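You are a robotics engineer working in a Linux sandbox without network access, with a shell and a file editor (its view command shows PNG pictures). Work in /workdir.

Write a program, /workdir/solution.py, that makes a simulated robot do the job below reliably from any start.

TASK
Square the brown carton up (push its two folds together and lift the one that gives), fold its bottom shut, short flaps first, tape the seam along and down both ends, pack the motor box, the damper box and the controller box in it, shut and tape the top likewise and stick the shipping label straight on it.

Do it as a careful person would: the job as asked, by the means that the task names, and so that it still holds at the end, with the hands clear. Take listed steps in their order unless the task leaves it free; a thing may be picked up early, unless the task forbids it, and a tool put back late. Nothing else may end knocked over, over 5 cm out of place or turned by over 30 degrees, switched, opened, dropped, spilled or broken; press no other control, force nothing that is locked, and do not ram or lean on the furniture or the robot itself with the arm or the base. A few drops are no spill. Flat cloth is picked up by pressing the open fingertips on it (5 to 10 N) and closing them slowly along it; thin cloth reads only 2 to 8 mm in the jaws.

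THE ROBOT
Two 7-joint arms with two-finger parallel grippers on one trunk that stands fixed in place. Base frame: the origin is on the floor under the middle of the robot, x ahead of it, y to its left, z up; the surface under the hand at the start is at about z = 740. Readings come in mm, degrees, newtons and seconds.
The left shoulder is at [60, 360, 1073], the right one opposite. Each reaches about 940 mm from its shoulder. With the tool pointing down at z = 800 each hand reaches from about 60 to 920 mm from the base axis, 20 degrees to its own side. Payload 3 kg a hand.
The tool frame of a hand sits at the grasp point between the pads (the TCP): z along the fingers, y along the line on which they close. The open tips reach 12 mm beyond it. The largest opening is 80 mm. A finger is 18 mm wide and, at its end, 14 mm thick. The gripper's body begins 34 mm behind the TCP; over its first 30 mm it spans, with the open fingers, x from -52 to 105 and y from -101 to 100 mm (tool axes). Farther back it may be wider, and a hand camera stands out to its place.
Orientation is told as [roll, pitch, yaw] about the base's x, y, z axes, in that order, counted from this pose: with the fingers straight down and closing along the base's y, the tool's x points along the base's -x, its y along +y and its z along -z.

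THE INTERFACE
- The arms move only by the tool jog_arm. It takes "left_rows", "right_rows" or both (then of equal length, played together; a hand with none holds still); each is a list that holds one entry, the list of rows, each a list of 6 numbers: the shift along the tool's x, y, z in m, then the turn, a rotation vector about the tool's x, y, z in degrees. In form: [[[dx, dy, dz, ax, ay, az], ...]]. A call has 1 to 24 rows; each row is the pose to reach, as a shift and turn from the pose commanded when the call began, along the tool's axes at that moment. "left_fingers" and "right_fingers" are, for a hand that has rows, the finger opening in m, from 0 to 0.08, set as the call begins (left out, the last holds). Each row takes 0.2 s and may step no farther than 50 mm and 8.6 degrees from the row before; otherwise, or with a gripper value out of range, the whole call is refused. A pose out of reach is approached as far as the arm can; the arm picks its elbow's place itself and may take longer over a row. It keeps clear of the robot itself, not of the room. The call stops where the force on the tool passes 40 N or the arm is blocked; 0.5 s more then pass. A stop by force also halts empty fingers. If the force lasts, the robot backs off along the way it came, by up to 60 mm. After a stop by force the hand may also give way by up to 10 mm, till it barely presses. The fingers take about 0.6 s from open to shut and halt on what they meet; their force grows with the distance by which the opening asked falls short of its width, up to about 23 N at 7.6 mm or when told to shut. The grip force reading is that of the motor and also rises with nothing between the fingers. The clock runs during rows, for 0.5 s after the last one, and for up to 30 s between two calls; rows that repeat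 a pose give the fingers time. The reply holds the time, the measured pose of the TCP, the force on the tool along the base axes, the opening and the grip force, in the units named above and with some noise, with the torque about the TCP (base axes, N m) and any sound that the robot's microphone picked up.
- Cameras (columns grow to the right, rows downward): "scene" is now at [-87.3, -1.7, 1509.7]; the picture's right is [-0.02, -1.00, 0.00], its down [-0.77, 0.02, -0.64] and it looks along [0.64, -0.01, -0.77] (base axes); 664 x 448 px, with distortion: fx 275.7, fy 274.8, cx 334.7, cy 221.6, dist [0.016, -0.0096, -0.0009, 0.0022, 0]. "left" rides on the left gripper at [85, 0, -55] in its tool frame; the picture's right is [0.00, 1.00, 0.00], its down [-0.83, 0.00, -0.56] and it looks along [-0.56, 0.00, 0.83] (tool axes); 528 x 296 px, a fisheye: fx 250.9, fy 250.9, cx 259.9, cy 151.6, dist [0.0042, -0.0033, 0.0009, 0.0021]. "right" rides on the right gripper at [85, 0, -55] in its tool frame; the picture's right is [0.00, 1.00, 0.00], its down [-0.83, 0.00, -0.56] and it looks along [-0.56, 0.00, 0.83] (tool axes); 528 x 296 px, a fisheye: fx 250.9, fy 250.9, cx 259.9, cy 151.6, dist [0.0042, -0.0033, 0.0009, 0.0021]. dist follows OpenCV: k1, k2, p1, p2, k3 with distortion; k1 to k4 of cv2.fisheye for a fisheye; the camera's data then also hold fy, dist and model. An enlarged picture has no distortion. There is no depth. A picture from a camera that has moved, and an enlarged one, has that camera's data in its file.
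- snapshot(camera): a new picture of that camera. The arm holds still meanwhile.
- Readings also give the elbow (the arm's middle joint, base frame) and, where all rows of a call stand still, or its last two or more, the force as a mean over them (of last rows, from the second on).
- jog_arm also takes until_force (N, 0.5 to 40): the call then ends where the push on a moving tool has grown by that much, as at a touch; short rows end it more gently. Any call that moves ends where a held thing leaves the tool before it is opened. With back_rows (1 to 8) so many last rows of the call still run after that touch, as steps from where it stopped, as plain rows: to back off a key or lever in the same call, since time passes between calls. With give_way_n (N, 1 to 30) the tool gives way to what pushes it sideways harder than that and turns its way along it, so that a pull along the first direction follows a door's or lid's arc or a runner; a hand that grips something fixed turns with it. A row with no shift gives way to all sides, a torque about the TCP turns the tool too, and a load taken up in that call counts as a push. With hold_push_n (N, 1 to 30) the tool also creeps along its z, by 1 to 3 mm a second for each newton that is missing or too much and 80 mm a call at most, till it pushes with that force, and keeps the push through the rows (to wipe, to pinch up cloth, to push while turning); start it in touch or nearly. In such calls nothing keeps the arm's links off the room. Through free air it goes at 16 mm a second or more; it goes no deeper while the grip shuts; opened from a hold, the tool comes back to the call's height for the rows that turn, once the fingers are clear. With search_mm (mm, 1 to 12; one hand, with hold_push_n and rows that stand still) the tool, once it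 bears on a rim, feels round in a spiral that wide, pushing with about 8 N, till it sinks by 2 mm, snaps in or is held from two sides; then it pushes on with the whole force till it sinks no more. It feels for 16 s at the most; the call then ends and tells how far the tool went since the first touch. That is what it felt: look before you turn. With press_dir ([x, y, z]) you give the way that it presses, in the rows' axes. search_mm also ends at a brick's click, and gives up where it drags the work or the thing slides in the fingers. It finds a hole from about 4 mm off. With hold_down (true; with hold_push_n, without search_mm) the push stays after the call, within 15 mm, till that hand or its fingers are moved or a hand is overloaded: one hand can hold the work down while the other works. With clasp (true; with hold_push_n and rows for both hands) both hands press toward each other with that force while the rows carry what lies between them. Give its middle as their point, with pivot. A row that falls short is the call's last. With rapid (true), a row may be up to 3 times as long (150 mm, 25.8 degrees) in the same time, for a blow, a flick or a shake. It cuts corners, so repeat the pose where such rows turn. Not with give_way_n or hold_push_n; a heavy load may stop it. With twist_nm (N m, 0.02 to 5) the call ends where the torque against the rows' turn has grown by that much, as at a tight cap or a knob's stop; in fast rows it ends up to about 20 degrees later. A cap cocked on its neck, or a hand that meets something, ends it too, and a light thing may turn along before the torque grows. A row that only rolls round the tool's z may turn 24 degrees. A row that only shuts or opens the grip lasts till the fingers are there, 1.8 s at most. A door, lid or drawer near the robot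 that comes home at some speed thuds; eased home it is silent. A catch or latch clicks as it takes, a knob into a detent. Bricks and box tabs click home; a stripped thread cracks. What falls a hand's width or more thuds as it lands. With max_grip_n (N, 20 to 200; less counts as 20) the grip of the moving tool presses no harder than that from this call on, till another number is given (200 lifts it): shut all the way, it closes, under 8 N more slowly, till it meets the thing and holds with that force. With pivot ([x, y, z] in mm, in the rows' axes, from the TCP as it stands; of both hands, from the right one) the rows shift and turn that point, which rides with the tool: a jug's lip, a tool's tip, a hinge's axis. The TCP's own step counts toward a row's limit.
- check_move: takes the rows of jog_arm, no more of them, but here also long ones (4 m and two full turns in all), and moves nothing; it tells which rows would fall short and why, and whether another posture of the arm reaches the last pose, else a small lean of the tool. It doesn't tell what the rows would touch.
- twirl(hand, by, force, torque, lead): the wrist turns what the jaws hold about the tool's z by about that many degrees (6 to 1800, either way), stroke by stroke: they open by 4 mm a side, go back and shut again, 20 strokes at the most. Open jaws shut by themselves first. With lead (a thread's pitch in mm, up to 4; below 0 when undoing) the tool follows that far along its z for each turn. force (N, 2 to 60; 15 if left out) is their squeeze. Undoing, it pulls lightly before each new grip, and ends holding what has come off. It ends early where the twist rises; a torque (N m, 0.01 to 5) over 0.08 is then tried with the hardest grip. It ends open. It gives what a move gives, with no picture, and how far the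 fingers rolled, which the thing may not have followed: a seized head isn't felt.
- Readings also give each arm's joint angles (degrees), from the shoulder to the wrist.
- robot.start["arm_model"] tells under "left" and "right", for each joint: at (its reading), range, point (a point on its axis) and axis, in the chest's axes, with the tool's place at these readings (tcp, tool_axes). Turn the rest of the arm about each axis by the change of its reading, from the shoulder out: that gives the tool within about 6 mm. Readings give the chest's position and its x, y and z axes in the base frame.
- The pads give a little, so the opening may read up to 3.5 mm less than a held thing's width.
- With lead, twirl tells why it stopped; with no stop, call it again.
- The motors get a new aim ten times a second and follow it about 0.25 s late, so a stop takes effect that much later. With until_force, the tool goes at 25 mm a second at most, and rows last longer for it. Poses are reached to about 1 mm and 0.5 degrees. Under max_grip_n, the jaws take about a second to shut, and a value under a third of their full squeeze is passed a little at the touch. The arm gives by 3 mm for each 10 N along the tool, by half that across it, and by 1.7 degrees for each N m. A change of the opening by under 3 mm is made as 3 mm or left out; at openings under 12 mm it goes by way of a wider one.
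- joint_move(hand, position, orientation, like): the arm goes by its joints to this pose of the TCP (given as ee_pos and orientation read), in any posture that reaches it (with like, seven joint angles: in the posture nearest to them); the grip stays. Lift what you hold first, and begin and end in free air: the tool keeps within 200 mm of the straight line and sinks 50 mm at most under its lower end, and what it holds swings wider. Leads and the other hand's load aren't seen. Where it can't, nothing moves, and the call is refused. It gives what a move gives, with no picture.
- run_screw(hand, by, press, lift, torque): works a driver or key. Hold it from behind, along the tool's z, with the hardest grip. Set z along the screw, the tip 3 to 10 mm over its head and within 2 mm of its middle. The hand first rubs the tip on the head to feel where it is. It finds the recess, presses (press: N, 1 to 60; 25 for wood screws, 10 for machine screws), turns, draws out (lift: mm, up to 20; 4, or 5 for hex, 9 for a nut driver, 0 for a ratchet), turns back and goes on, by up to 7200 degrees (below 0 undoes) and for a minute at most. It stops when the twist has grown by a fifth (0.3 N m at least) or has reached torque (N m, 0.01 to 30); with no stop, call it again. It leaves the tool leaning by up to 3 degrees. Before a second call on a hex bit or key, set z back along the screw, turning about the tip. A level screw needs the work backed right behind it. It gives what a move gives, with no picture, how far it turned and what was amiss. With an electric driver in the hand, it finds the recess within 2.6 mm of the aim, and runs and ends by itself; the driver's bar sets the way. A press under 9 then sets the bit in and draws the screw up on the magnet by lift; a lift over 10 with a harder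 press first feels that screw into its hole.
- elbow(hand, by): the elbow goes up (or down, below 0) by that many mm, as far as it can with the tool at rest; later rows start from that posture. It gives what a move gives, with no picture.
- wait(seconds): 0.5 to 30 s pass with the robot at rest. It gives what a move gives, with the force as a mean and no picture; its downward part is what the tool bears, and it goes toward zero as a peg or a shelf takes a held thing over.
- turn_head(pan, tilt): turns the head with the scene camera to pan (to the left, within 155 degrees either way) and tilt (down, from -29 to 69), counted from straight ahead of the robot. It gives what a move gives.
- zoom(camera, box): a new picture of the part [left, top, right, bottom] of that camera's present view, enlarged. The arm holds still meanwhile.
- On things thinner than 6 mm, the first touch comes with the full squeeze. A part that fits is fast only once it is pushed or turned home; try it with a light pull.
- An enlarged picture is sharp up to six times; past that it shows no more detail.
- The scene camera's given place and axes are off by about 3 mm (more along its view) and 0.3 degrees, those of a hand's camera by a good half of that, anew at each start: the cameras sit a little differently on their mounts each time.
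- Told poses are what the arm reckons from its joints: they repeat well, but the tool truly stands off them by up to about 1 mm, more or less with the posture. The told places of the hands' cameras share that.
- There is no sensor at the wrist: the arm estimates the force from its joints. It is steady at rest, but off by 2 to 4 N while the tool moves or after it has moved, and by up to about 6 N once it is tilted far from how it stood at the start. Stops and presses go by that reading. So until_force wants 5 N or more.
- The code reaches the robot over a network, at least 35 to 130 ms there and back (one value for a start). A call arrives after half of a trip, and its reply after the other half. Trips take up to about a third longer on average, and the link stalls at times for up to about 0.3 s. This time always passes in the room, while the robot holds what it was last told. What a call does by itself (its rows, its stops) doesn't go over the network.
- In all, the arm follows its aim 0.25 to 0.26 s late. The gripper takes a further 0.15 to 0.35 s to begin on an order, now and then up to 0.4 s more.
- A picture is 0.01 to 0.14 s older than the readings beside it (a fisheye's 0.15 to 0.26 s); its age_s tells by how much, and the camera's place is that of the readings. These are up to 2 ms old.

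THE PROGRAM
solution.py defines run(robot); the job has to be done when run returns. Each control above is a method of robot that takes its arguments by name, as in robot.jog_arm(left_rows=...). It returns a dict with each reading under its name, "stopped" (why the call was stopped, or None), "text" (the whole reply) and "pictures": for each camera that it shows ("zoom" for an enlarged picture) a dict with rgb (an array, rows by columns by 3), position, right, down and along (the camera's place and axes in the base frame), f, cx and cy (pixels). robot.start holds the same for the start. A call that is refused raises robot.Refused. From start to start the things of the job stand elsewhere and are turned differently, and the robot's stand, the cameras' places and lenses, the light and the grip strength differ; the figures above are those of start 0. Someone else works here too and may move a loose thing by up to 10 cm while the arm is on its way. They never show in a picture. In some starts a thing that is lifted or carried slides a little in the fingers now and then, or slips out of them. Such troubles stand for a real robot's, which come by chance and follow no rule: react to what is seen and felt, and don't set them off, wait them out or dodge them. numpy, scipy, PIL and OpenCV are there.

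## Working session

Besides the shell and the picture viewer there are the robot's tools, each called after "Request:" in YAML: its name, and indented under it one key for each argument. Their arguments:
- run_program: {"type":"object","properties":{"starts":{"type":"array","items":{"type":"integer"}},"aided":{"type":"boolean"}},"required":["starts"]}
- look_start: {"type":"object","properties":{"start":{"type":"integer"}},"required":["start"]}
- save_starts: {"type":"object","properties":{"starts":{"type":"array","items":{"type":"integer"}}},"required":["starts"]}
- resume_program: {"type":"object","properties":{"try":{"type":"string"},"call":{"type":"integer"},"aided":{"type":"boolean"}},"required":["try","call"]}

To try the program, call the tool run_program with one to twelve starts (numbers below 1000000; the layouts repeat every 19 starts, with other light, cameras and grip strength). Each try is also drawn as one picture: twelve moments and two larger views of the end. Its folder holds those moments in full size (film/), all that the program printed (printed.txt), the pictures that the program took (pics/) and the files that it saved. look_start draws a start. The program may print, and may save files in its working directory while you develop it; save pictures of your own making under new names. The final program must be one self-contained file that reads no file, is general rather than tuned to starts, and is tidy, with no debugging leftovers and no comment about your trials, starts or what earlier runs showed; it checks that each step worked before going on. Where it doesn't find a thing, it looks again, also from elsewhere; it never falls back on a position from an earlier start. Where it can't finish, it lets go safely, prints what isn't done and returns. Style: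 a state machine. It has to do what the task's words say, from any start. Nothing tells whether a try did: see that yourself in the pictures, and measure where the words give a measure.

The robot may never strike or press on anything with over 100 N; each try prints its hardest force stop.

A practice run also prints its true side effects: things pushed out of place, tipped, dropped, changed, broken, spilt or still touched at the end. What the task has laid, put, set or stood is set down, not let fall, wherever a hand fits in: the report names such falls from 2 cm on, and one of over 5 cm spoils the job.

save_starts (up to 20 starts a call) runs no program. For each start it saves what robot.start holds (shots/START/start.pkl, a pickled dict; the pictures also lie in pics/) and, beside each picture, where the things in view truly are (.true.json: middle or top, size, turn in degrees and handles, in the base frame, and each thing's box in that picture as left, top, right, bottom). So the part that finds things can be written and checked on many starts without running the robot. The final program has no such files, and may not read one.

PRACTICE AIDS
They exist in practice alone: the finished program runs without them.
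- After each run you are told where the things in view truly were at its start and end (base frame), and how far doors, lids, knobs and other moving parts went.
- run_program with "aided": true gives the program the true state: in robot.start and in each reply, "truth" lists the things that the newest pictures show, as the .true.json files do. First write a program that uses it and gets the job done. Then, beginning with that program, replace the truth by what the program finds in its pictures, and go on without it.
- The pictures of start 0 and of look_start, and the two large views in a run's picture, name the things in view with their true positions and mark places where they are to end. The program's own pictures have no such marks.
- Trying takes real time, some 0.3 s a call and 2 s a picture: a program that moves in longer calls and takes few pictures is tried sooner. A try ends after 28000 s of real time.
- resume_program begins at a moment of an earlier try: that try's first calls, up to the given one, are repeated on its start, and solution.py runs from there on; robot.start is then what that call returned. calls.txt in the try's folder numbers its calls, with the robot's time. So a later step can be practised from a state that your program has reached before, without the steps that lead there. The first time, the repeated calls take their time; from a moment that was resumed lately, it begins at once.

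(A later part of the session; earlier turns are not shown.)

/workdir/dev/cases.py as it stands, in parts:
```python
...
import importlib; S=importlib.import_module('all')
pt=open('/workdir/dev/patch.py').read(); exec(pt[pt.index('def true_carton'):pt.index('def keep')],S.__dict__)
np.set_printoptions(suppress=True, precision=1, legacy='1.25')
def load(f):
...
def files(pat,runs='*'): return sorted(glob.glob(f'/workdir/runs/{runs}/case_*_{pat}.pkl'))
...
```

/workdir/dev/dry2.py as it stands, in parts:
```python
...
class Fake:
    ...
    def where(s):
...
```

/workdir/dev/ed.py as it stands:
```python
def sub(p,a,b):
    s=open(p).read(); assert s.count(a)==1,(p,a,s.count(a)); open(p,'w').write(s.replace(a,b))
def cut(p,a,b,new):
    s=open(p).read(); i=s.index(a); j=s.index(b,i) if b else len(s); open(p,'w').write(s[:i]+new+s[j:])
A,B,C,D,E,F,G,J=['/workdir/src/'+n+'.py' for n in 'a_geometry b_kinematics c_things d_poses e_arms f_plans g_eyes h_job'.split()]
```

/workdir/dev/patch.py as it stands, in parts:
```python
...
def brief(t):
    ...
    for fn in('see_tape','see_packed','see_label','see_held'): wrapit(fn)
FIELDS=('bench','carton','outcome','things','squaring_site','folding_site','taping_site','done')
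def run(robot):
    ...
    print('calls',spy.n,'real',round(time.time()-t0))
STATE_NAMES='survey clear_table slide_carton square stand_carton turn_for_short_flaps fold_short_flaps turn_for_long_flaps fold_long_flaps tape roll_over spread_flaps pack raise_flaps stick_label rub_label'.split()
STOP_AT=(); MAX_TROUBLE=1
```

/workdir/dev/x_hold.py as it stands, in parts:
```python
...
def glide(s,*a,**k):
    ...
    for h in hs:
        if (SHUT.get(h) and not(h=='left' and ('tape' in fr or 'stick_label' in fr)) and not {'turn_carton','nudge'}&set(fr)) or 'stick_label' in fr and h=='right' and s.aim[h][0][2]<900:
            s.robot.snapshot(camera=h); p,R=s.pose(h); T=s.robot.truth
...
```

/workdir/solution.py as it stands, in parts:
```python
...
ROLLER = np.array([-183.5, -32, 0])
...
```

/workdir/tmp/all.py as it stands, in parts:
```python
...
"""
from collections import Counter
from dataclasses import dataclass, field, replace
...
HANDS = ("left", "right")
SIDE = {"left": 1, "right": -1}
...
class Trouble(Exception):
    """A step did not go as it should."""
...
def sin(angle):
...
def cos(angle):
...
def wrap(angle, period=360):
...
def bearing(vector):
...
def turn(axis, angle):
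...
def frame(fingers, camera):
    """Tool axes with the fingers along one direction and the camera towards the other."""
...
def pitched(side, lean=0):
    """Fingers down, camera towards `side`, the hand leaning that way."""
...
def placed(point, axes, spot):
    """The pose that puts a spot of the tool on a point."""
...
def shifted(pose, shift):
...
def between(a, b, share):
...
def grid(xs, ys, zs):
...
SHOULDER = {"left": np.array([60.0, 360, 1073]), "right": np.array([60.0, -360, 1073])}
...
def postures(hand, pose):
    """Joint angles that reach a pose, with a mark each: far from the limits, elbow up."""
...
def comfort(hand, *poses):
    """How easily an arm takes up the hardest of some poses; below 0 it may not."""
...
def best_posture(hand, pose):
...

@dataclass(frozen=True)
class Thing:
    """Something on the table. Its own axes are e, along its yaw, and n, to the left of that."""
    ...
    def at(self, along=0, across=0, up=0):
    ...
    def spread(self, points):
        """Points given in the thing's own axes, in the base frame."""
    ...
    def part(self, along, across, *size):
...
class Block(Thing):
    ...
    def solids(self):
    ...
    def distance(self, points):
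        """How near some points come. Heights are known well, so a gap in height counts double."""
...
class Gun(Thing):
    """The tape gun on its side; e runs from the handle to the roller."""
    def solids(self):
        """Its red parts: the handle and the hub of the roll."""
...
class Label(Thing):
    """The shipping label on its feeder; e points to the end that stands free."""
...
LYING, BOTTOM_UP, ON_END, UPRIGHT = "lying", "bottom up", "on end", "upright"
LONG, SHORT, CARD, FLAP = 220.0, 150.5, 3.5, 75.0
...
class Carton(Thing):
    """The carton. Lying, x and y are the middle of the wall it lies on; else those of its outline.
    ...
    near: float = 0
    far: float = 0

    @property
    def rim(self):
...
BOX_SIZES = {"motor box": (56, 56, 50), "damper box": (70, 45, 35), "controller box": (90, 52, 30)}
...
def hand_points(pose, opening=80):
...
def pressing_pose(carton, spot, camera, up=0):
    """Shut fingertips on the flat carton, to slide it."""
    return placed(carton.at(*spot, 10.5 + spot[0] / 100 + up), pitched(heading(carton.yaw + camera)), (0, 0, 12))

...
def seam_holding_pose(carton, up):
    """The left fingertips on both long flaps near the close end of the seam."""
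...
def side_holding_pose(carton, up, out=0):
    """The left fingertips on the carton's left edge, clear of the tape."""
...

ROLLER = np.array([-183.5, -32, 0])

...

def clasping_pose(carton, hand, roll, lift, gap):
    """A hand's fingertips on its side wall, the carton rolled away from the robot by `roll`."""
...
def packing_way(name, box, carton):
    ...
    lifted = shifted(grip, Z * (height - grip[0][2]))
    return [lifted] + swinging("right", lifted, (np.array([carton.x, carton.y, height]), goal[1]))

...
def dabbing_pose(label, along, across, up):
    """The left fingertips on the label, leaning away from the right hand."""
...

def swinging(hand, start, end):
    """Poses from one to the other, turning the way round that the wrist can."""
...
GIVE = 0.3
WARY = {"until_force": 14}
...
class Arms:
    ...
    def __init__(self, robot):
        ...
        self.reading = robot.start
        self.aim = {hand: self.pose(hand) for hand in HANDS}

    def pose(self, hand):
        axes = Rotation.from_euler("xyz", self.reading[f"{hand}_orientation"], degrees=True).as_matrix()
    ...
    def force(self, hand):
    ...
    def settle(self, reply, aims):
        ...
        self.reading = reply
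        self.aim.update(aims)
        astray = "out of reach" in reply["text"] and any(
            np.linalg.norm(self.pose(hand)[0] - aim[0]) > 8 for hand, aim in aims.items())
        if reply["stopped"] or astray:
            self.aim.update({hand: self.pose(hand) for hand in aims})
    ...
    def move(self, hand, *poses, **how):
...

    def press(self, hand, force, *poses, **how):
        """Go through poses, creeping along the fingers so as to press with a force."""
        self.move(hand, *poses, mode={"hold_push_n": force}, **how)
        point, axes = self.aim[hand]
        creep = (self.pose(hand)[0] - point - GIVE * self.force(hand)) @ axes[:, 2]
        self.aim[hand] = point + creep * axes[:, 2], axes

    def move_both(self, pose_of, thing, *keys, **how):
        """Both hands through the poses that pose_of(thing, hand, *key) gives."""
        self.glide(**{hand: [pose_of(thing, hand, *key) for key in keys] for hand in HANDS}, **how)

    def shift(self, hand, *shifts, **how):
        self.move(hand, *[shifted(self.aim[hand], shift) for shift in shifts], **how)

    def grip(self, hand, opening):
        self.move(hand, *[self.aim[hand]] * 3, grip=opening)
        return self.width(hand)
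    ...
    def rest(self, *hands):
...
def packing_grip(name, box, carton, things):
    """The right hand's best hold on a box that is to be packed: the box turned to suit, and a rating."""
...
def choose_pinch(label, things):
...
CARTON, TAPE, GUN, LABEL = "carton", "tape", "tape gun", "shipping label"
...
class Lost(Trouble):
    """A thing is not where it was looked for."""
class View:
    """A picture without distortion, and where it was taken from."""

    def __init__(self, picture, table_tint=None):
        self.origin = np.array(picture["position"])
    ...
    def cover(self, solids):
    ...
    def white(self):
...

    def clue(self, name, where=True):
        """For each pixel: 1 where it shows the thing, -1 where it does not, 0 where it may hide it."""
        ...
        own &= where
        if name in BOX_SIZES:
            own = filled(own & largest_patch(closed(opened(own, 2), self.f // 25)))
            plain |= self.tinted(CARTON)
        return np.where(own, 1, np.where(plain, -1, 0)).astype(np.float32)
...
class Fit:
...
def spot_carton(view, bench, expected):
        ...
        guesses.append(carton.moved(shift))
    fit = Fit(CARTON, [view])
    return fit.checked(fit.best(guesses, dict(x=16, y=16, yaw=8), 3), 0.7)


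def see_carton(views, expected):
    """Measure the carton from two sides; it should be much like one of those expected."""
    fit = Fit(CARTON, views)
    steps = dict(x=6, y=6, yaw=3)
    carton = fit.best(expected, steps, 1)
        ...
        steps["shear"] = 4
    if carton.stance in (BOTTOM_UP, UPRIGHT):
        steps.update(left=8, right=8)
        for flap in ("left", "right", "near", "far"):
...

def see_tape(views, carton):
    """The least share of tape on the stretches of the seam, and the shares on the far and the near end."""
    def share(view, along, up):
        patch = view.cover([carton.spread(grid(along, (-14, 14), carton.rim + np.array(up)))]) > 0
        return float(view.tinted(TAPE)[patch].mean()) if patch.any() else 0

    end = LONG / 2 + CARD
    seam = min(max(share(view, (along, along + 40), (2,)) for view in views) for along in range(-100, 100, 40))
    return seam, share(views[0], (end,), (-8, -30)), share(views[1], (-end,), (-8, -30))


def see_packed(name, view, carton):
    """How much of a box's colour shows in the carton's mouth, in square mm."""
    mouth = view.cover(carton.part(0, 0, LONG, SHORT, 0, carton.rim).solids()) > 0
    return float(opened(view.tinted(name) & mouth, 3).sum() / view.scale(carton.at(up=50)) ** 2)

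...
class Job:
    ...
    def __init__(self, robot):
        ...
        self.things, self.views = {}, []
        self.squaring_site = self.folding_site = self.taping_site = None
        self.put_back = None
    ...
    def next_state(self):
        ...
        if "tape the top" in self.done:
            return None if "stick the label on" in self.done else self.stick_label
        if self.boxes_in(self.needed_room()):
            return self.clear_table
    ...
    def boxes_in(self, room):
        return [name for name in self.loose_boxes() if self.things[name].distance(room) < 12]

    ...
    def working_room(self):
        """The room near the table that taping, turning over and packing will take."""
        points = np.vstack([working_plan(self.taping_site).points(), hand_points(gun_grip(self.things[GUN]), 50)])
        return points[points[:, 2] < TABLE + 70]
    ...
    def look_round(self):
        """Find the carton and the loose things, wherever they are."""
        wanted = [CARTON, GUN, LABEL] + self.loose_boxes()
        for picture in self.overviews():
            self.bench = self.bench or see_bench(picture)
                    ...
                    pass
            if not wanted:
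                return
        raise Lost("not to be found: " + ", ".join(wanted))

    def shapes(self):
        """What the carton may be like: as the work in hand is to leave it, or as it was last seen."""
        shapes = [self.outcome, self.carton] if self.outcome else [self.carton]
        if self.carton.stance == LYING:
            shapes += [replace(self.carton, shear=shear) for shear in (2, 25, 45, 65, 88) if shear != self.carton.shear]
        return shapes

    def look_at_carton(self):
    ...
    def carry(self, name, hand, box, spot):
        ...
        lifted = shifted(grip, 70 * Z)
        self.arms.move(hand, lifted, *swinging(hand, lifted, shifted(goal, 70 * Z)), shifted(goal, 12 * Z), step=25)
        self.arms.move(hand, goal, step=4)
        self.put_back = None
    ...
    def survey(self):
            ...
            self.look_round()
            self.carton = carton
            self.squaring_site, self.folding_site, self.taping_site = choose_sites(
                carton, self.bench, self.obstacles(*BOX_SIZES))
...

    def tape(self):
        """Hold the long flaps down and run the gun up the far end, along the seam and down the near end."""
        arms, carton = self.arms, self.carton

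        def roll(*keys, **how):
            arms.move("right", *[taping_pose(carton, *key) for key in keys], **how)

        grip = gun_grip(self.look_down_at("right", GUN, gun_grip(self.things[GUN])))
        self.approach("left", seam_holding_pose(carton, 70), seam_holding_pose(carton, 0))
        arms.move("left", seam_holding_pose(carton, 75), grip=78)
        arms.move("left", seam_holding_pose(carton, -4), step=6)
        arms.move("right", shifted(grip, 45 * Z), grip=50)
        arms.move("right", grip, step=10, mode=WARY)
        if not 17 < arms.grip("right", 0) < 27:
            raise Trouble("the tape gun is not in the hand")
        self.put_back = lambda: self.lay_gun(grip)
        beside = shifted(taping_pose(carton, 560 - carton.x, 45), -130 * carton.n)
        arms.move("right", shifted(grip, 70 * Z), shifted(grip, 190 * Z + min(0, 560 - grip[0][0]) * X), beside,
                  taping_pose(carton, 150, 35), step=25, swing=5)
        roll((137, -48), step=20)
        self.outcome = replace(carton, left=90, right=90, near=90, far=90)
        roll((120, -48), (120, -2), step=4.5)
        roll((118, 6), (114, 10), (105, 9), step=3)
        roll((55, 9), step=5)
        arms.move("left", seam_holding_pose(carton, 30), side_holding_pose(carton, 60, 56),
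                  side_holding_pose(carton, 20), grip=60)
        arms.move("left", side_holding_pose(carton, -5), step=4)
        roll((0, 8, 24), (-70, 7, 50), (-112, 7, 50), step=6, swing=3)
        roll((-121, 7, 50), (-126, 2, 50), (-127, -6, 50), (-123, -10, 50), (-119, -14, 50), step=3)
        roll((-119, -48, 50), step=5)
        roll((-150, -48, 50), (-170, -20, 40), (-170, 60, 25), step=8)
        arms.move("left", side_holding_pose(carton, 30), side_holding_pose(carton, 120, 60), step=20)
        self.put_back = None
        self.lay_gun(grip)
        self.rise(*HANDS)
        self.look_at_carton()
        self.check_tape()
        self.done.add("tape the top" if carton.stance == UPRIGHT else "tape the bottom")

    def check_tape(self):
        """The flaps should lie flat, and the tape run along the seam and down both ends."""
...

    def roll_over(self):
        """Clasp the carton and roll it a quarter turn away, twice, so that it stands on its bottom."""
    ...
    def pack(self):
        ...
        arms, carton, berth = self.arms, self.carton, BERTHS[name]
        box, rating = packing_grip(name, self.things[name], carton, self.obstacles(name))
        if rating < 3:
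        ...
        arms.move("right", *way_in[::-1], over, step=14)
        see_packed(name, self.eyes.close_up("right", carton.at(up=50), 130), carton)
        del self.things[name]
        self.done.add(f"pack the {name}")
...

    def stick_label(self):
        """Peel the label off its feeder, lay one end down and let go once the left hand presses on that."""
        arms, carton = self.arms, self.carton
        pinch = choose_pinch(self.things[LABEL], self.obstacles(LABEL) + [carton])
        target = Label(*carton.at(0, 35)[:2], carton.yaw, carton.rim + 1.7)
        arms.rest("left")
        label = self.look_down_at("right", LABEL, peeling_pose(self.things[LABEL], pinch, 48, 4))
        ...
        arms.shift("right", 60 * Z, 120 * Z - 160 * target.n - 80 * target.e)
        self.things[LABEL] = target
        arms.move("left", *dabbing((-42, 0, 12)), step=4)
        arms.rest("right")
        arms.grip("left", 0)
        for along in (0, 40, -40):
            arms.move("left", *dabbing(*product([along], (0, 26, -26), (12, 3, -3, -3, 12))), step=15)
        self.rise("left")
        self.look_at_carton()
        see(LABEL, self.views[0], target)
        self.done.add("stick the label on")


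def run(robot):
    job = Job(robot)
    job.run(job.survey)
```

```bash
cd /workdir; cp -r src tmp/src_081; cat > tmp/e1.py <<'E'
import sys; sys.path.insert(0,'dev')
from ed import *
sub(D,"10.5 + spot[0] / 100 + up","10.5 + spot[0] / 60 + up")
cut(D,"ROLLER = np.array","def clasping_pose",'''GUN_LEAN = 15


def gun_grip(gun):
    """The jaws on the handle next to the roll, leaning so that the hand's camera keeps the gun from tipping."""
    return gun.at(-33, -18, 29), pitched(-gun.e, GUN_LEAN)


def taping_pose(carton, along, up, tilt=0, longer=0):
    """The right hand with the gun's roller at a place in the plane of the seam."""
    gun = Gun(0, 0, 0)
    point, axes = gun_grip(gun)
    down = carton.e * sin(tilt) - Z * cos(tilt)
    held = np.column_stack([down, np.cross(down, carton.n), -carton.n]) @ axes
    return placed(carton.at(along, 0, carton.rim + up), held, axes.T @ (gun.at(141.5 + longer, -50, 29) - point))


''')
cut(D,"def swinging",None,'''def swinging(hand, start, end, taken):
    """Poses from one to the other, turning the way round that the wrist can since it took up a pose."""
    def wrist_yaw(pose):
        joints, marks = postures(hand, pose)
        return bearing(pose[0] - SHOULDER[hand]) + SIDE[hand] * (joints[marks.argmax(), 6] if len(marks) else 0)

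    rough = wrist_yaw(end) - wrist_yaw(taken)
    angle = rough + wrap(bearing(end[1][:, 0]) - bearing(start[1][:, 0]) - rough)
    unturned = end[0], turn(Z, -angle) @ end[1]
    steps = [(between(start, unturned, share), share) for share in (0.25, 0.5, 0.75, 1)]
    return [(point, turn(Z, angle * share) @ axes) for (point, axes), share in steps]
''')
sub(D,"(np.array([carton.x, carton.y, height]), goal[1]))","(np.array([carton.x, carton.y, height]), goal[1]), grip)")
sub(J,"""        self.arms.move(hand, lifted, *swinging(hand, lifted, shifted(goal, 70 * Z)), shifted(goal, 12 * Z), step=25)
""","""        way = swinging(hand, lifted, shifted(goal, 70 * Z), grip)
        self.arms.move(hand, lifted, *way, shifted(goal, 12 * Z), step=25)
""")
sub(E,"""        self.aim = {hand: self.pose(hand) for hand in HANDS}
""","""        self.aim = {hand: self.pose(hand) for hand in HANDS}
        self.heard = Counter()
""")
sub(E,"""        self.aim.update(aims)
""","""        self.aim.update(aims)
        for sounds in re.findall("heard: (.*)", reply["text"]):
            self.heard.update(re.findall(r"\\w+", sounds))
""")
sub(A,"from collections","import re\nfrom collections")
cut(E,"    def press(","    def move_both",'''    def press(self, hand, force, *poses, **how):
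        """Go through poses, creeping along the fingers so as to press with a force."""
        self.move(hand, *poses, mode={"hold_push_n": force}, **how)
        point, axes = self.aim[hand]
        creep = (self.pose(hand)[0] - point - GIVE * self.force(hand)) @ axes[:, 2]
        self.aim[hand] = point + creep * axes[:, 2], axes

    def bear_down(self, hand, force):
        """Let a level hand rise or sink till it bears down with a force; tell how far it rose."""
        point, axes = self.aim[hand]
        self.move(hand, *[self.aim[hand]] * 8, mode={"hold_push_n": force, "press_dir": (axes.T @ -Z).tolist()})
        rise = (self.pose(hand)[0] - point - GIVE / 2 * self.force(hand))[2]
        self.aim[hand] = point + rise * Z, axes
        return rise

''')
sub(G,'''    def clue(self, name, where=True):''','''    def clue(self, name, where=True, convex=False):''')
sub(G,'''        if name in BOX_SIZES:
            own = filled(own & largest_patch(closed(opened(own, 2), self.f // 25)))
            plain''','''        if convex or name in BOX_SIZES:
            own = filled(own & largest_patch(closed(opened(own, 2), self.f // 25)))
            plain''')
sub(G,'''    fit = Fit(CARTON, [view])
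''','''    fit = Fit(CARTON, [view], [view.clue(CARTON, convex=expected[-1].sealed)])
''')
sub(G,'''    fit = Fit(CARTON, views)
''','''    fit = Fit(CARTON, views, [view.clue(CARTON, convex=expected[-1].sealed) for view in views])
''')
sub(G,'''    if carton.stance in (BOTTOM_UP, UPRIGHT):
''','''    if carton.stance in (BOTTOM_UP, UPRIGHT) and not carton.sealed:
''')
sub(C,'''    far: float = 0
''','''    far: float = 0
    sealed: bool = False
''')
cut(G,"def see_tape","def see_packed",'''def see_tape(views, carton):
    """Whether tape covers the seam and the near end: each stretch is redder than the card beside it."""
    def redness(view, along, across, up):
        patch = view.cover([carton.spread(grid(along, across, carton.rim + np.array(up)))]) > 0
        return np.median(view.strength[patch] * cos(view.hue[patch])) if patch.any() else np.nan

    def taped(view, along, up):
        bare = np.mean([redness(view, along, across, up) for across in ((36, 60), (-60, -36))])
        return redness(view, along, (-8, 8), up) > bare + 0.08

    seam = all(any(taped(view, (along, along + 20), (2,)) for view in views) for along in range(-100, 100, 20))
    return seam and all(taped(views[0], (-LONG / 2 - CARD,), up) for up in ((-10, -22), (-22, -34)))


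''')
cut(J,"    def tape(self):","    def roll_over",'''    def tape(self):
        """Tape the upper seam, unless it is seen to be taped."""
        if not self.is_taped():
            self.use_gun()
            self.look_at_carton()
            if not self.is_taped():
                raise Trouble("the tape has gaps")
        if self.carton.stance == UPRIGHT:
            self.carton = replace(self.carton, left=90, right=90, sealed=True)
        self.done.add("tape the top" if self.carton.stance == UPRIGHT else "tape the bottom")

    def is_taped(self):
        carton = self.carton
        if min(carton.left, carton.right) < 72:
            return False
        self.arms.rest(*HANDS)
        return see_tape([self.eyes.close_up("scene", carton.at(up=carton.rim), 170)] + self.views, carton)

    def use_gun(self):
        """Hold the long flaps down, fetch the gun, lay the tape and put the gun back."""
        arms, carton = self.arms, self.carton
        gun = self.look_down_at("right", GUN, gun_grip(self.things[GUN]))
        grip = gun_grip(gun)
        self.approach("left", seam_holding_pose(carton, 70), seam_holding_pose(carton, 0))
        arms.move("left", seam_holding_pose(carton, 75), grip=78)
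        arms.move("left", seam_holding_pose(carton, -4), step=6)
        arms.move("right", shifted(grip, 45 * Z), grip=46)
        arms.move("right", grip, step=10, mode=WARY)
        if not 17 < arms.grip("right", 0) < 27:
            raise Trouble("the tape gun is not in the hand")
        self.put_back = lambda: self.lay_gun(grip)
        beside = shifted(taping_pose(carton, 560 - carton.x, 45), -130 * carton.n)
        arms.move("right", shifted(grip, 70 * Z), shifted(grip, 190 * Z + min(0, 560 - grip[0][0]) * X), beside,
                  taping_pose(carton, 150, 35), step=25, swing=5)
        self.lay_tape()
        arms.move("left", side_holding_pose(carton, 30), side_holding_pose(carton, 120, 60), step=20)
        self.put_back = None
        self.lay_gun(grip)
        self.rise(*HANDS)

    def lay_tape(self):
        """Run the roller up the far end, along the seam and down the near end. Tape that takes is heard to rip."""
        arms, carton, longer = self.arms, self.carton, 0

        def roll(*keys, **how):
            arms.heard.clear()
            arms.move("right", *[taping_pose(carton, *key, longer=longer) for key in keys], **how)
            return arms.heard["rip"]

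        for along in (117.5, 113, 108):
            roll((137, 0), (137, -48), step=20)
            if roll((along, -48), (along, -4), step=4.5):
                break
        else:
            raise Trouble("the tape does not take")
        self.outcome = replace(carton, left=90, right=90, near=90, far=90)
        roll((118, 6), (114, 10), (104, 10), step=3)
        longer = arms.bear_down("right", 9) + 2
        roll((55, 8), step=5)
        arms.move("left", seam_holding_pose(carton, 30), side_holding_pose(carton, 60, 56),
                  side_holding_pose(carton, 20), grip=60)
        arms.move("left", side_holding_pose(carton, -5), step=4)
        roll((0, 7, 24), (-70, 6, 50), (-112, 6.5, 50), step=6, swing=3)
        roll((-121, 6.5, 50), (-126, 2, 50), (-127, -6, 50), (-122, -10, 50), step=3)
        for along in (-116, -111):
            if roll((along, -14, 50), (along, -48, 50), step=4):
                break
            roll((-127, -48, 50), (-127, -10, 50), step=8)
        roll((-150, -48, 50), (-170, -20, 40), (-170, 60, 25), step=8)

    def lay_gun(self, grip):
        self.arms.shift("right", 60 * Z, step=20)
        self.arms.move("right", shifted(grip, 220 * Z), shifted(grip, 20 * Z), step=30, swing=5)
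        self.arms.move("right", shifted(grip, Z / 2), step=5)
        self.arms.grip("right", 50)
        self.arms.shift("right", 50 * Z, step=20)

''')
sub(J,'''        see_packed(name, self.eyes.close_up("right", carton.at(up=50), 130), carton)
''','''        if see_packed(name, self.eyes.close_up("right", carton.at(up=50), 130), carton) < 300:
            raise Trouble(f"the {name} is not in the carton")
''')
sub(J,'''            return None if "stick the label on" in self.done else self.stick_label
''','''            if "stick the label on" in self.done:
                return None
            return self.lay_label if LABEL in self.things else self.rub_label
''')
sub(J,"        wanted = [CARTON, GUN, LABEL] + self.loose_boxes()\n","        wanted = [CARTON, *(self.things or [GUN, LABEL, *BOX_SIZES])]\n")
sub(J,"    def stick_label(self):","    def lay_label(self):")
sub(J,"        target = Label(*carton.at(0, 35)[:2], carton.yaw, carton.rim + 1.7)\n","        target = stuck_label(carton)\n")
sub(D,"@dataclass(frozen=True)\nclass Pinch",'''def stuck_label(carton):
    return Label(*carton.at(0, 35)[:2], carton.yaw, carton.rim + 1.7)


@dataclass(frozen=True)
class Pinch''')
cut(J,"        self.things[LABEL] = target\n","def run(robot)",'''        arms.move("left", *dabbing((-42, 0, 12)), step=4)
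        self.rise("left")
        self.look_at_carton()
        see_label(self.views, self.carton)
        del self.things[LABEL]

    def rub_label(self):
        """Press the label on all over."""
        arms, label = self.arms, see_label(self.views, self.carton)
        arms.rest("right")
        self.approach("left", dabbing_pose(label, -40, 0, 0))
        arms.move("left", dabbing_pose(label, -40, 0, 25), grip=0)
        for along in (-40, 0, 40):
            arms.move("left", *[dabbing_pose(label, along, across, up)
                                for across in (0, 26, -26) for up in (12, 3, 0, -2.5, -2.5, 12)], step=15)
        self.rise("left")
        self.look_at_carton()
        if abs(see_label(self.views, self.carton).yaw - self.carton.yaw) > 5:
            print("The label is askew.")
        self.done.add("stick the label on")


''')
sub(G,"def see_packed",'''def see_label(views, carton):
    """Measure the label on top of the carton."""
    tops = [view.cover(carton.part(0, 0, LONG + 10, SHORT + 20, 0, carton.rim).solids()) > 0 for view in views]
    fit = Fit(LABEL, views, [np.where(filled(opened(view.white() & top, 3)), 1, -1).astype(np.float32)
                             for view, top in zip(views, tops)])
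    return fit.checked(fit.improve(stuck_label(carton), dict(x=8, y=8, yaw=4), 4), 0.6)


def see_packed''')
sub('dev/patch.py',"stick_label rub_label","lay_label rub_label")
s=open('dev/x_hold.py').read().replace('stick_label','lay_label').replace("'tape' in fr or","'tape' in fr or 'rub_label' in fr or"); open('dev/x_hold.py','w').write(s)
E
python tmp/e1.py; cat > tmp/t1.py <<'E'
import sys; sys.path.insert(0,'dev')
from cases import *
from all import *
c=Carton(600,-250,10,UPRIGHT)
print(taping_pose(c,0,8,0)); print(taping_pose(c,0,8,50))
old=lambda along,up,tilt: placed(c.at(along,0,c.rim+up),frame(c.n, Z * cos(tilt) - c.e * sin(tilt)),np.array([-183.5,-32,0]))
print(old(0,8,0)); print(old(0,8,50))
for f in files('see_carton','081_start4[46]')+files('see_carton','081_start39'):
    k=load(f)
    if k['true'] and k['true'].stance==UPRIGHT and k['true'].left>80:
        vs=[View(p,p['table_tint']) for p in k['pics']]; e=[replace(x,sealed=True,left=90,right=90) for x in k['args'][0]]
        try:
            r=see_carton(vs,e); print(f[14:36],brief(r),brief(k['true']),end=' ')
            print(brief(see_label(vs,r)))
        except Lost as x: print(x)
E
python tmp/t1.py | sed 's/upright//g; s/90 90 90 90//' | head -40; grep -o '"shipping label": {[^}]*}' runs/081_start{39,44,46}/truth.json
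```

```text
(array([ 631.5, -244.4, 1026.1]), array([[-0. ,  1. , -0.2],
       [ 0.3,  0.2,  1. ],
       [ 1. ,  0. , -0.3]]))
(array([ 488.6, -269.6,  988.3]), array([[-0.8,  0.6,  0. ],
       [ 0.1,  0.1,  1. ],
       [ 0.6,  0.8, -0.2]]))
(array([ 631.5, -244.4, 1035.1]), array([[ 0. ,  1. , -0.2],
       [ 0. ,  0.2,  1. ],
       [ 1. , -0. ,  0. ]]))
(array([ 481.8, -270.8,  994.1]), array([[-0.8,  0.6, -0.2],
       [-0.1,  0.1,  1. ],
       [ 0.6,  0.8,  0. ]]))
081_start44/case_409_s C(628.3 -240.0 9.1  93.0  True) C(628.0 -241.0 9.0  92.5 90.4 90.3 93.4 90.8 False) the shipping label is not to be seen
081_start44/case_452_s C(628.6 -240.0 10.0  93.2  True) C(628.0 -241.0 9.0  92.5 90.3 90.3 93.3 90.8 False) L(621.1 -204.0 8.0 105.3)
081_start44/case_459_s C(628.1 -240.0 9.1  93.2  True) C(628.0 -241.0 9.0  92.5 90.3 90.3 93.3 90.8 False) L(621.0 -204.0 8.6 105.3)
081_start44/case_466_s C(628.0 -240.6 9.6  92.8  True) C(628.0 -241.0 9.0  92.5 90.3 90.3 93.3 90.8 False) L(621.1 -204.6 7.9 105.3)
081_start44/case_473_s C(628.7 -240.8 10.1  92.5  True) C(628.0 -241.0 9.0  92.5 90.3 90.3 93.3 90.8 False) L(621.1 -204.8 7.9 105.3)
081_start46/case_372_s C(631.9 -280.4 4.4  93.2  True) C(629.5 -280.5 4.0  92.3 90.3 90.4 92.3 93.4 False) the shipping label is not to be seen
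081_start46/case_415_s C(633.0 -280.4 4.2  93.8  True) C(630.5 -281.0 4.0  92.3 90.3 90.3 92.2 93.4 False) L(623.4 -240.5 5.2 105.3)
081_start46/case_422_s C(632.6 -280.6 4.6  93.8  True) C(630.5 -281.0 4.0  92.3 90.3 90.3 92.2 93.4 False) L(622.8 -239.7 3.6 105.3)
081_start46/case_429_s C(632.9 -280.7 4.2  93.8  True) C(630.5 -281.0 4.0  92.3 90.3 90.3 92.2 93.4 False) L(623.3 -239.8 4.8 105.3)
081_start46/case_436_s C(632.8 -280.6 4.8  93.0  True) C(630.5 -281.0 4.0  92.3 90.3 90.3 92.2 93.4 False) L(622.3 -239.7 5.3 105.3)
081_start39/case_471_s C(500.4 -158.5 20.4  93.2 90 90 86 86 True) C(500.0 -159.5 20.0  92.4 90.4 90.3 93.7 92.3 False) the shipping label is not to be seen
081_start39/case_516_s C(500.8 -158.3 20.5  93.2  True) C(500.0 -159.5 20.0  92.4 90.4 90.3 93.6 92.3 False) L(484.5 -121.5 20.8 105.3)
runs/081_start39/truth.json:"shipping label": {"name": "shipping label", "centre": [484.0, -124.0, 845.0], "size": [76.0, 114.0, 0.0], "yaw": 110.0, "tilt": 0, "foot_top_z": [844.0, 845.0], "n": 516}
runs/081_start44/truth.json:"shipping label": {"name": "shipping label", "centre": [622.0, -207.0, 845.0], "size": [76.0, 114.0, 0.0], "yaw": 99.0, "tilt": 0, "foot_top_z": [844.0, 845.0], "n": 473}
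runs/081_start46/truth.json:"shipping label": {"name": "shipping label", "centre": [622.0, -242.0, 845.0], "size": [76.0, 114.0, 0.0], "yaw": 95.0, "tilt": 0, "foot_top_z": [844.0, 845.0], "n": 436}
```

```bash
cd /workdir; cat > tmp/e1.py <<'E'
import sys; sys.path.insert(0,'dev')
from ed import *
sub(J,"        wanted = [CARTON, *(self.things or [GUN, LABEL, *BOX_SIZES])]\n","        wanted = [CARTON, GUN, LABEL] + self.loose_boxes()\n")
sub(J,'''            if not wanted:
                return
        raise Lost("not to be found: " + ", ".join(wanted))
''','''            if not wanted:
                return
        self.things = {name: thing for name, thing in self.things.items() if name not in wanted}
        if CARTON in wanted or self.taping_site is None:
            raise Lost("not to be found: " + ", ".join(wanted))

    def found(self, name):
        if name not in self.things:
            raise Lost(f"the {name} is not to be found")
        return self.things[name]
''')
sub(J,"            return self.lay_label if LABEL in self.things else self.rub_label\n","            return self.rub_label if see_label(self.views, carton) else self.lay_label\n")
sub(J,'''        see_label(self.views, self.carton)
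        del self.things[LABEL]
''','')
sub(G,'''    """Measure the label on top of the carton."""''','''    """Measure the label on top of the carton, if it is there."""''')
sub(G,'''    return fit.checked(fit.improve(stuck_label(carton), dict(x=8, y=8, yaw=4), 4), 0.6)
''','''    label = fit.improve(stuck_label(carton), dict(x=8, y=8, yaw=4), 4)
    return label if fit.match(label) > 0.6 else None
''')
sub(J,'''        if abs(see_label(self.views, self.carton).yaw - self.carton.yaw) > 5:
            print("The label is askew.")
        self.done.add("stick the label on")
''','''        label = see_label(self.views, self.carton)
        if label is None:
            raise Trouble("the label has come off")
        if abs(label.yaw - self.carton.yaw) > 5:
            print("The label is askew.")
        self.done.add("stick the label on")
''')
sub(J,"        return [name for name in self.loose_boxes() if self.things[name].distance(room) < 12]","        return [name for name in BOX_SIZES if name in self.things and self.things[name].distance(room) < 12]")
sub(J,"hand_points(gun_grip(self.things[GUN]), 50)])","hand_points(gun_grip(self.gun_home), 50)])")
sub(J,"self.squaring_site = self.folding_site = self.taping_site = None","self.squaring_site = self.folding_site = self.taping_site = self.gun_home = None")
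sub(J,"            self.carton = carton\n            self.squaring_site","            self.carton, self.gun_home = carton, self.things[GUN]\n            self.squaring_site")
sub(J,"gun_grip(self.things[GUN]))\n        grip","gun_grip(self.found(GUN)))\n        grip")
sub(J,"box, rating = packing_grip(name, self.things[name], carton","box, rating = packing_grip(name, self.found(name), carton")
sub(J,"choose_pinch(self.things[LABEL]","choose_pinch(self.found(LABEL)")
sub('dev/patch.py',"'taping_site','done')","'taping_site','gun_home','done')")
E
python tmp/e1.py; cat dev/dry2.py | head -70
```

```text
"""dry run of src with a fake robot:  python dev/dry2.py starts..."""
import warnings; warnings.simplefilter('ignore')
import sys,glob,pickle,time,traceback,numpy as np
sys.path[:0]=['/workdir/dev','/workdir/tmp']
import ik,lays
src=''.join(open(f).read() for f in sorted(glob.glob('/workdir/src/*.py')))
open('/workdir/tmp/all.py','w').write(src)
import importlib; S=importlib.import_module('all')
pt=open('/workdir/dev/patch.py').read(); exec(pt[pt.index('def true_carton'):pt.index('def keep')],S.__dict__)
Rot=S.Rotation
np.set_printoptions(suppress=True, precision=1, legacy='1.25')
V='-v' in sys.argv
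class Fake:
    class Refused(Exception): pass
    def __init__(s,start):
        s.start=pickle.load(open(f'/workdir/shots/{start}/start.pkl','rb')); s.n=0; s.rows=0; s.q={}; s.job=None; s.said=set()
        s.P={h:(np.array(s.start[h+'_ee_pos']),Rot.from_euler('xyz',s.start[h+'_orientation'],degrees=True).as_matrix()@S.FINGERS_DOWN) for h in S.HANDS}; s.w={'left':80,'right':80}
    def rd(s):
        r={'clock':0,'stopped':None,'text':'clock','truth':[],'pictures':s.start['pictures']}
        fr={f.f_code.co_name:f for f,_ in traceback.walk_stack(None)}; F=[0,0,0]
        if 'break_folds' in fr: F=list(14*s.job.carton.e)
        for h,(p,R) in s.P.items():
            r.update({h+'_ee_pos':list(p),h+'_orientation':list(Rot.from_matrix(R@S.FINGERS_DOWN).as_euler('xyz',degrees=True)),h+'_wrist_force':F,h+'_grip_width':s.w[h]})
        return r
    def where(s):
        fr=[f for f in traceback.extract_stack() if f.name in S.Job.__dict__]; return ' '.join(f'{f.name}:{f.lineno}' for f in (fr[:1]+fr[1:][-1:]))
    def say(s,t):
        if (s.where(),t[:8]) not in s.said: print('   ',s.where(),t); s.said.add((s.where(),t[:8]))
    def jog_arm(s,**k):
        s.n+=1; QS={}
        for h in S.HANDS:
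            if h+'_rows' not in k: QS[h]=[ik.best(h,*s.P[h])[1]]*24; continue
            p,R=s.P[h]; ms=[]; cl=[]
            if h+'_fingers' in k:
                s.w[h]=k[h+'_fingers']*1000
                if s.w[h]==0:
                    fr={f.f_code.co_name:f for f,_ in traceback.walk_stack(None)}
                    s.w[h]=fr['take_box'].f_locals['box'].width if 'take_box' in fr else 3 if 'pinch' in fr else 22 if 'tape' in fr else 0
            rows=k[h+'_rows'][0]; s.rows+=len(rows)
            for i,r in enumerate(rows):
                q=p+R@np.array(r[:3])*1000; Q=R@Rot.from_rotvec(np.radians(r[3:])).as_matrix()
                if i%2==0 or i==len(rows)-1:
                    ms.append(ik.best(h,q,Q)); pts=S.hand_points((q,Q),s.w[h])
                    cl.append(min((S.clearance(pts,[t]),n) for n,t in list(s.job.things.items())+[('bench',s.job.bench)]) if s.job.bench else (99,''))
            QS[h]=[m[1] for m in ms]; s.P[h]=(q,Q); i=int(np.argmin([m[0] for m in ms]))
            if ms[i][0]<8: s.say(f'{h} margin {ms[i][0]:.0f} row {i+1}/{len(ms)} {ms[i][1]} sw {ms[i][2]}')
            w=s.where()
            if min(cl)[0]<6 and not any(x in w for x in('take_box','carry','release_box','park','pack','lay_gun','nudge','label')) and not('tape' in w and min(cl)[1]==S.GUN and h=='right'): s.say(f'{h} clear {min(cl)[0]:.0f} {min(cl)[1]}')
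        G=[(ik.gap(a,c),i) for i,(a,c) in enumerate(zip(QS['left'],QS['right'])) if a and c]
        if G and min(G)[0][0]<20 and min(G)[0][1] not in('H1H2','BT'): s.say(f'gap {min(G)}')
        return s.rd()
    def joint_move(s,hand,position,orientation,like=None):
        s.n+=1; s.P[hand]=(np.array(position),Rot.from_euler('xyz',orientation,degrees=True).as_matrix()@S.FINGERS_DOWN)
        Q={h:ik.best(h,*s.P[h]) for h in S.HANDS}
        if Q[hand][0]<8: s.say(f'{hand} JM margin {Q[hand]} {s.P[hand][0]}')
        elif all(q[1] for q in Q.values()):
            g=ik.gap(Q['left'][1],Q['right'][1])
            if g[0]<40 and g[1]!='BT': s.say(f'JM gap {g} '+str([s.P[h][0].round() for h in S.HANDS]))
        return s.rd()
    def wait(s,**k): s.n+=1; return s.rd()
    def zoom(s,**k): s.n+=1; return {'pictures':{'zoom':s.start['pictures']['scene']}}
import json,os
def truth(n):
    T=lays.T(n)
    f=f'/workdir/tmp/truth{n%19}.json'
    if os.path.exists(f):
        for k,t in json.load(open(f)).items(): T.setdefault(k,t)
    for t in T.values(): t['n']=0
    return T
if __name__=='__main__':
```

```bash
cd /workdir; sed -n '70,200p' dev/dry2.py; cat dev/dryall.sh
```

```text
if __name__=='__main__':
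  for n in [int(a) for a in sys.argv[1:] if a[0]!='-']:
    D=eval(open('/workdir/tmp/layouts.txt').read(),S.__dict__)[n]; print('== start',n,'front',round(D['bench'].front),'left',round(D['bench'].left),'leaf',round(D['bench'].leaflet.x),'gun',S.brief(D['things'][S.GUN]),'lab',S.brief(D['things'][S.LABEL]))
    R=Fake(n); job=S.Job(R); R.job=job; S.Eyes.close_up=lambda *a:None
    S.see_bench=lambda p:D['bench']; S.spot=lambda nm,p,b:job.things.get(nm) or D['things'][nm]; S.see=lambda nm,p,e:e
    S.see_tape=S.see_packed=lambda *a:None; S.spot_carton=lambda p,b,g:g[0] if g[0].x else D['carton']; S.see_carton=lambda p,e:e[0]
    state=job.survey
    def carry(name,hand,box,spot,f=job.carry): print(f'    {nm} carry {name[:3]} {hand[0]} {box.x:.0f},{box.y:.0f},{box.yaw:.0f} -> {spot.x:.0f},{spot.y:.0f},{spot.yaw:.0f}'); f(name,hand,box,spot)
    def nudge(name,room,f=job.nudge): b=job.things[name]; f(name,room); print('    nudge',name,(job.things[name].at()-b.at()).round())
    cp=S.__dict__.setdefault('cp0',S.choose_pinch)
    def pin(*a): r=cp(*a); return r
    S.choose_pinch=pin
    job.carry=carry; job.nudge=nudge
    try:
      for i in range(36):
        t=time.process_time(); nm=state.__name__; before=dict(job.things); state(); state=job.next_state()
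        if V: print(nm,R.n,R.rows,f'{time.process_time()-t:.1f}s')
        if nm=='survey': print('   ',S.brief(job.carton),'->',*[S.brief(x)[:22] for x in(job.squaring_site,job.folding_site,job.taping_site)],f'{time.process_time()-t:.1f}s', 'ratings',[round(f(x).rating(job.obstacles(*S.BOX_SIZES))) for f,x in((S.squaring_plan,job.squaring_site),(S.folding_plan,job.folding_site),(S.working_plan,job.taping_site))])
        if nm=='slide_carton': print('    slide',S.brief(job.carton))
        if time.process_time()-t>15: print('    slow',nm,round(time.process_time()-t))
        if not state or (nm=='square' and '-s' in sys.argv): break
    except (S.Trouble,KeyError) as e: print('   TROUBLE',nm,repr(e))
    print('    calls',R.n,'rows',R.rows)
export OMP_NUM_THREADS=1; cd /workdir; python dev/dry2.py >/dev/null
(timeout 560 python dev/dry2.py 0 1 2 3 4 5 6 7 8 9 > tmp/d0.txt 2>&1 & sleep 2; timeout 560 python dev/dry2.py 10 11 12 13 14 15 16 17 18 > tmp/d1.txt 2>&1; wait); cat tmp/d0.txt tmp/d1.txt | grep -v "right clear -[12] tape gun\|ratings\|calls" | sed 's/B(//g; s/== start \([0-9]*\).*/== \1/; s/array//g' | cut -c1-200 > tmp/d.txt
```

```bash
cd /workdir; python - <<'E'
import sys; sys.path.insert(0,'dev')
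from ed import *
p='dev/dry2.py'
sub(p,"S.see_tape=S.see_packed=lambda *a:None;","S.see_tape=lambda *a:True; S.see_packed=lambda *a:1000; S.see_label=lambda v,c:S.stuck_label(c) if nm in('lay_label','rub_label') else None;")
sub(p,"'text':'clock'","'text':'clock\\nheard: rip, snap'")
sub(p,"22 if 'tape' in fr","22 if 'tape' in fr or 'take_gun' in fr")
sub(p,"and not('tape' in w and","and not(('tape' in w or 'gun' in w) and")
E
bash dev/dryall.sh; uniq tmp/d.txt | grep -v "slide C\|carry" | head -70
```

```text
== 0
== 1
    tape:1636 approach:1262 JM gap (-21, 'WA', 'EF') [([ 447., -207., 1075.]), ([ 566., -491.,  919.])]
    tape:1636 use_gun:1657 gap ((0, 'WA', 'EF'), 0)
    fold_short_flaps:1604 right clear 5 bench
== 2
    slow survey 17
    tape:1636 approach:1262 JM gap (29, 'WA', 'EF') [([ 493., -247., 1075.]), ([ 490., -592.,  919.])]
== 3
    stand_carton:1561 left clear -1 bench
== 4
    tape:1636 approach:1262 JM gap (21, 'H1H2', 'FW') [([ 474., -247., 1075.]), ([ 628., -443.,  919.])]
== 5
== 6
    nudge controller box [-60.  -0.   0.]
== 7
    tape:1636 lay_tape:1696 right margin 6 row 5/7 [-7, -29, 1, 168, 70, 95, -12] sw -1
    tape:1636 lay_tape:1698 right margin 7 row 1/6 [-5, -26, 0, 167, 70, 94, -14] sw 0
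    tape:1636 lay_tape:1701 right margin 3 row 3/13 [-15, -24, 8, 171, 69, 96, -22] sw -3
    roll_over:1724 left clear 5 shipping label
== 8
    stand_carton:1565 left margin 7 row 3/3 [42, 63, -1, 37, 2, 66, -4] sw -1
    stand_carton:1566 left margin 7 row 1/3 [42, 62, -1, 38, 2, 65, -4] sw -1
== 9
    nudge controller box [-75.   0.   0.]
== 10
== 11
== 12
    nudge controller box [0. 0. 0.]
    nudge controller box [-58. -16.   0.]
    tape:1636 approach:1262 JM gap (-8, 'WA', 'EF') [([ 534., -282., 1075.]), ([ 547., -594.,  919.])]
    tape:1636 use_gun:1657 gap ((9, 'WA', 'EF'), 0)
== 13
    nudge controller box [-42.  15.   0.]
== 14
    nudge controller box [-25. -16.   0.]
    stand_carton:1565 left margin 7 row 3/3 [43, 62, -1, 38, 2, 65, -4] sw -1
    stand_carton:1566 left margin 8 row 1/3 [43, 62, -1, 38, 2, 65, -4] sw -1
== 15
== 16
== 17
    slow survey 16
    tape:1636 approach:1262 JM gap (-3, 'WA', 'EF') [([ 474., -302., 1075.]), ([ 473., -642.,  919.])]
    tape:1636 use_gun:1657 gap ((14, 'WA', 'EF'), 0)
== 18
    slow survey 15
    slow clear_table 24
    square:1529 left margin 6 row 5/5 [6, -44, 1, 168, 12, 54, -76] sw -1
    tape:1636 lay_tape:1695 right margin 8 row 4/4 [-21, -30, 7, 166, 65, 104, -14] sw -4
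    tape:1636 lay_tape:1696 right margin 6 row 6/7 [-17, -29, 2, 168, 62, 101, -16] sw -1
    tape:1636 lay_tape:1698 right margin 7 row 1/6 [-21, -28, 6, 167, 64, 102, -17] sw -3
    tape:1636 lay_tape:1701 right margin 2 row 3/13 [-19, -25, 2, 172, 59, 99, -23] sw -1
    roll_over:1724 left clear 3 shipping label
```

```bash
cd /workdir; grep -n "def gap" -A22 dev/ik.py; cat > tmp/t1.py <<'E'
import sys; sys.path.insert(0,'dev')
from cases import *
from all import *
import all as S
D=eval(open('/workdir/tmp/layouts.txt').read(),S.__dict__)
for n in range(19):
    g=D[n]['things'][GUN]; out=[]
    for lean in(0,15):
        p=(g.at(-33,-18,29),pitched(-g.e,lean))
        out+=[best_posture('right',p).round().astype(int).tolist(),round(comfort('right',p)),round(comfort('right',shifted(p,150*Z)))]
    print(n,brief(g),*out)
E
python tmp/t1.py
```

```text
54:def gap(ql,qr):
55-    L,R=fk('left',ql),fk('right',qr)
56-    return min((round(segd(L[a],L[b],R[c],R[d])-r-s),a+b,c+d) for a,b,r in CAPS for c,d,s in CAPS)
57-def mirq(q): return [-q[0],q[1],-q[2],q[3],-q[4],q[5],-q[6]]
0 G(559.9 -456.7 12.5) [-67, 39, 46, 133, -60, 32, 14] 38 34 [46, 44, -53, 135, 96, 35, -96] 25 25
1 G(598.3 -472.7 1.2) [-64, 42, 44, 127, -56, 34, 22] 41 41 [-74, 48, 49, 130, -87, 24, 42] 29 30
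2 G(521.4 -572.0 3.8) [-80, 39, 44, 133, -58, 31, 8] 37 34 [4, 30, -25, 135, 82, 18, -100] 24 26
3 G(716.8 -629.8 1.2) [-33, 49, 9, 92, -10, 40, -20] 45 45 [7, 54, -35, 98, 65, 35, -68] 35 43
4 G(657.2 -418.7 11.2) [-46, 43, 36, 117, -45, 34, 10] 42 44 [-64, 53, 49, 121, -79, 27, 30] 31 37
5 G(605.5 -641.7 15.0) [-61, 43, 30, 112, -37, 35, -22] 43 44 [6, 45, -37, 114, 72, 36, -98] 36 42
6 G(712.9 -619.0 -7.5) [-32, 47, 9, 95, -11, 38, -10] 45 45 [-66, 58, 43, 101, -63, 30, 20] 35 42
7 G(600.7 -378.8 2.5) [-58, 43, 48, 128, -61, 36, 34] 41 38 [58, 49, -53, 132, 95, 32, -72] 26 29
8 G(750.1 -621.8 3.8) [-30, 54, 8, 83, -9, 44, -22] 45 45 [1, 55, -27, 91, 54, 34, -62] 36 45
9 G(596.3 -452.8 31.2) [-61, 43, 44, 125, -55, 35, -8] 41 43 [29, 39, -39, 127, 80, 32, -106] 34 36
10 G(560.0 -618.7 1.2) [-74, 42, 40, 123, -51, 34, 2] 41 44 [18, 44, -45, 126, 85, 33, -94] 32 35
11 G(667.9 -625.3 0) [-42, 44, 16, 104, -19, 35, -14] 44 45 [-75, 58, 47, 108, -67, 30, 12] 33 40
12 G(583.4 -584.9 -15.0) [-73, 44, 44, 123, -55, 36, 26] 41 44 [-79, 45, 44, 127, -83, 21, 46] 28 31
13 G(658.8 -644.7 0.0) [-44, 44, 16, 104, -19, 35, -16] 45 45 [7, 49, -35, 108, 69, 32, -76] 33 40
14 G(720.1 -592.2 10.0) [-30, 48, 9, 94, -10, 39, -26] 45 45 [7, 52, -32, 99, 62, 34, -74] 36 43
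15 G(660.5 -564.8 10.0) [-50, 44, 28, 109, -34, 35, -10] 44 44 [17, 48, -38, 113, 74, 33, -84] 33 39
16 G(594.9 -523.3 20.0) [-65, 42, 41, 123, -52, 34, -6] 41 44 [30, 46, -48, 125, 85, 38, -102] 32 37
17 G(505.1 -622.1 2.5) [-81, 37, 40, 131, -53, 29, 0] 37 36 [-1, 32, -27, 133, 80, 21, -102] 26 29
18 G(505.2 -469.7 23.8) [-70, 33, 43, 141, -59, 25, 0] 31 26 [2, 24, -13, 142, 83, 14, -114] 22 20
```

```bash
cd /workdir; cat > tmp/e1.py <<'E'
import sys; sys.path.insert(0,'dev')
from ed import *
cut(D,"GUN_LEAN = 15","def clasping_pose",'''ROLLER = np.array([-174.5, -32, 0])


def gun_grip(gun):
    """The jaws on the handle, close to the roll: held farther back, the gun would tip."""
    return gun.at(-33, -18, 29), pitched(-gun.e)


def taping_pose(carton, along, up, tilt=0, longer=0):
    """The right hand with the gun's roller at a place in the plane of the seam."""
    axes = frame(carton.n, Z * cos(tilt) - carton.e * sin(tilt))
    return placed(carton.at(along, 0, carton.rim + up), axes, ROLLER - longer * X)


''')
E
python tmp/e1.py; python dev/dry2.py 1 7 12 18 | grep -v "carry\|ratings\|calls\|slide C" | uniq | cut -c1-170; python dev/build.py blind dev/x_hold.py; python -c "import ast;ast.parse(open('solution.py').read())"
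```

```text
== start 1 front 341 left 300 leaf 706 gun G(598.3 -472.7 1.2) lab L(679.2 145.8 196.2 75)
    roll_over:1717 left margin -27 row 1/4 [-30, 70, 83, 154, -10, -60, 25] sw 69
== start 7 front 335 left 355 leaf 777 gun G(600.7 -378.8 2.5) lab L(637.8 175.3 185.0 75)
    roll_over:1721 left clear 5 shipping label
== start 12 front 330 left 204 leaf 796 gun G(583.4 -584.9 -15.0) lab L(655.8 73.9 215.0 75)
    nudge controller box [0. 0. 0.]
    nudge controller box [-58. -16.   0.]
    lay_label:1793 gap ((12, 'AB', 'H1H2'), 0)
    lay_label:1794 gap ((18, 'AB', 'H1H2'), 0)
== start 18 front 281 left 306 leaf 693 gun G(505.2 -469.7 23.8) lab L(612.7 129.2 216.2 75)
    slow survey 15
    slow clear_table 25
    square:1526 left margin 6 row 5/5 [6, -44, 1, 168, 12, 54, -76] sw -1
```

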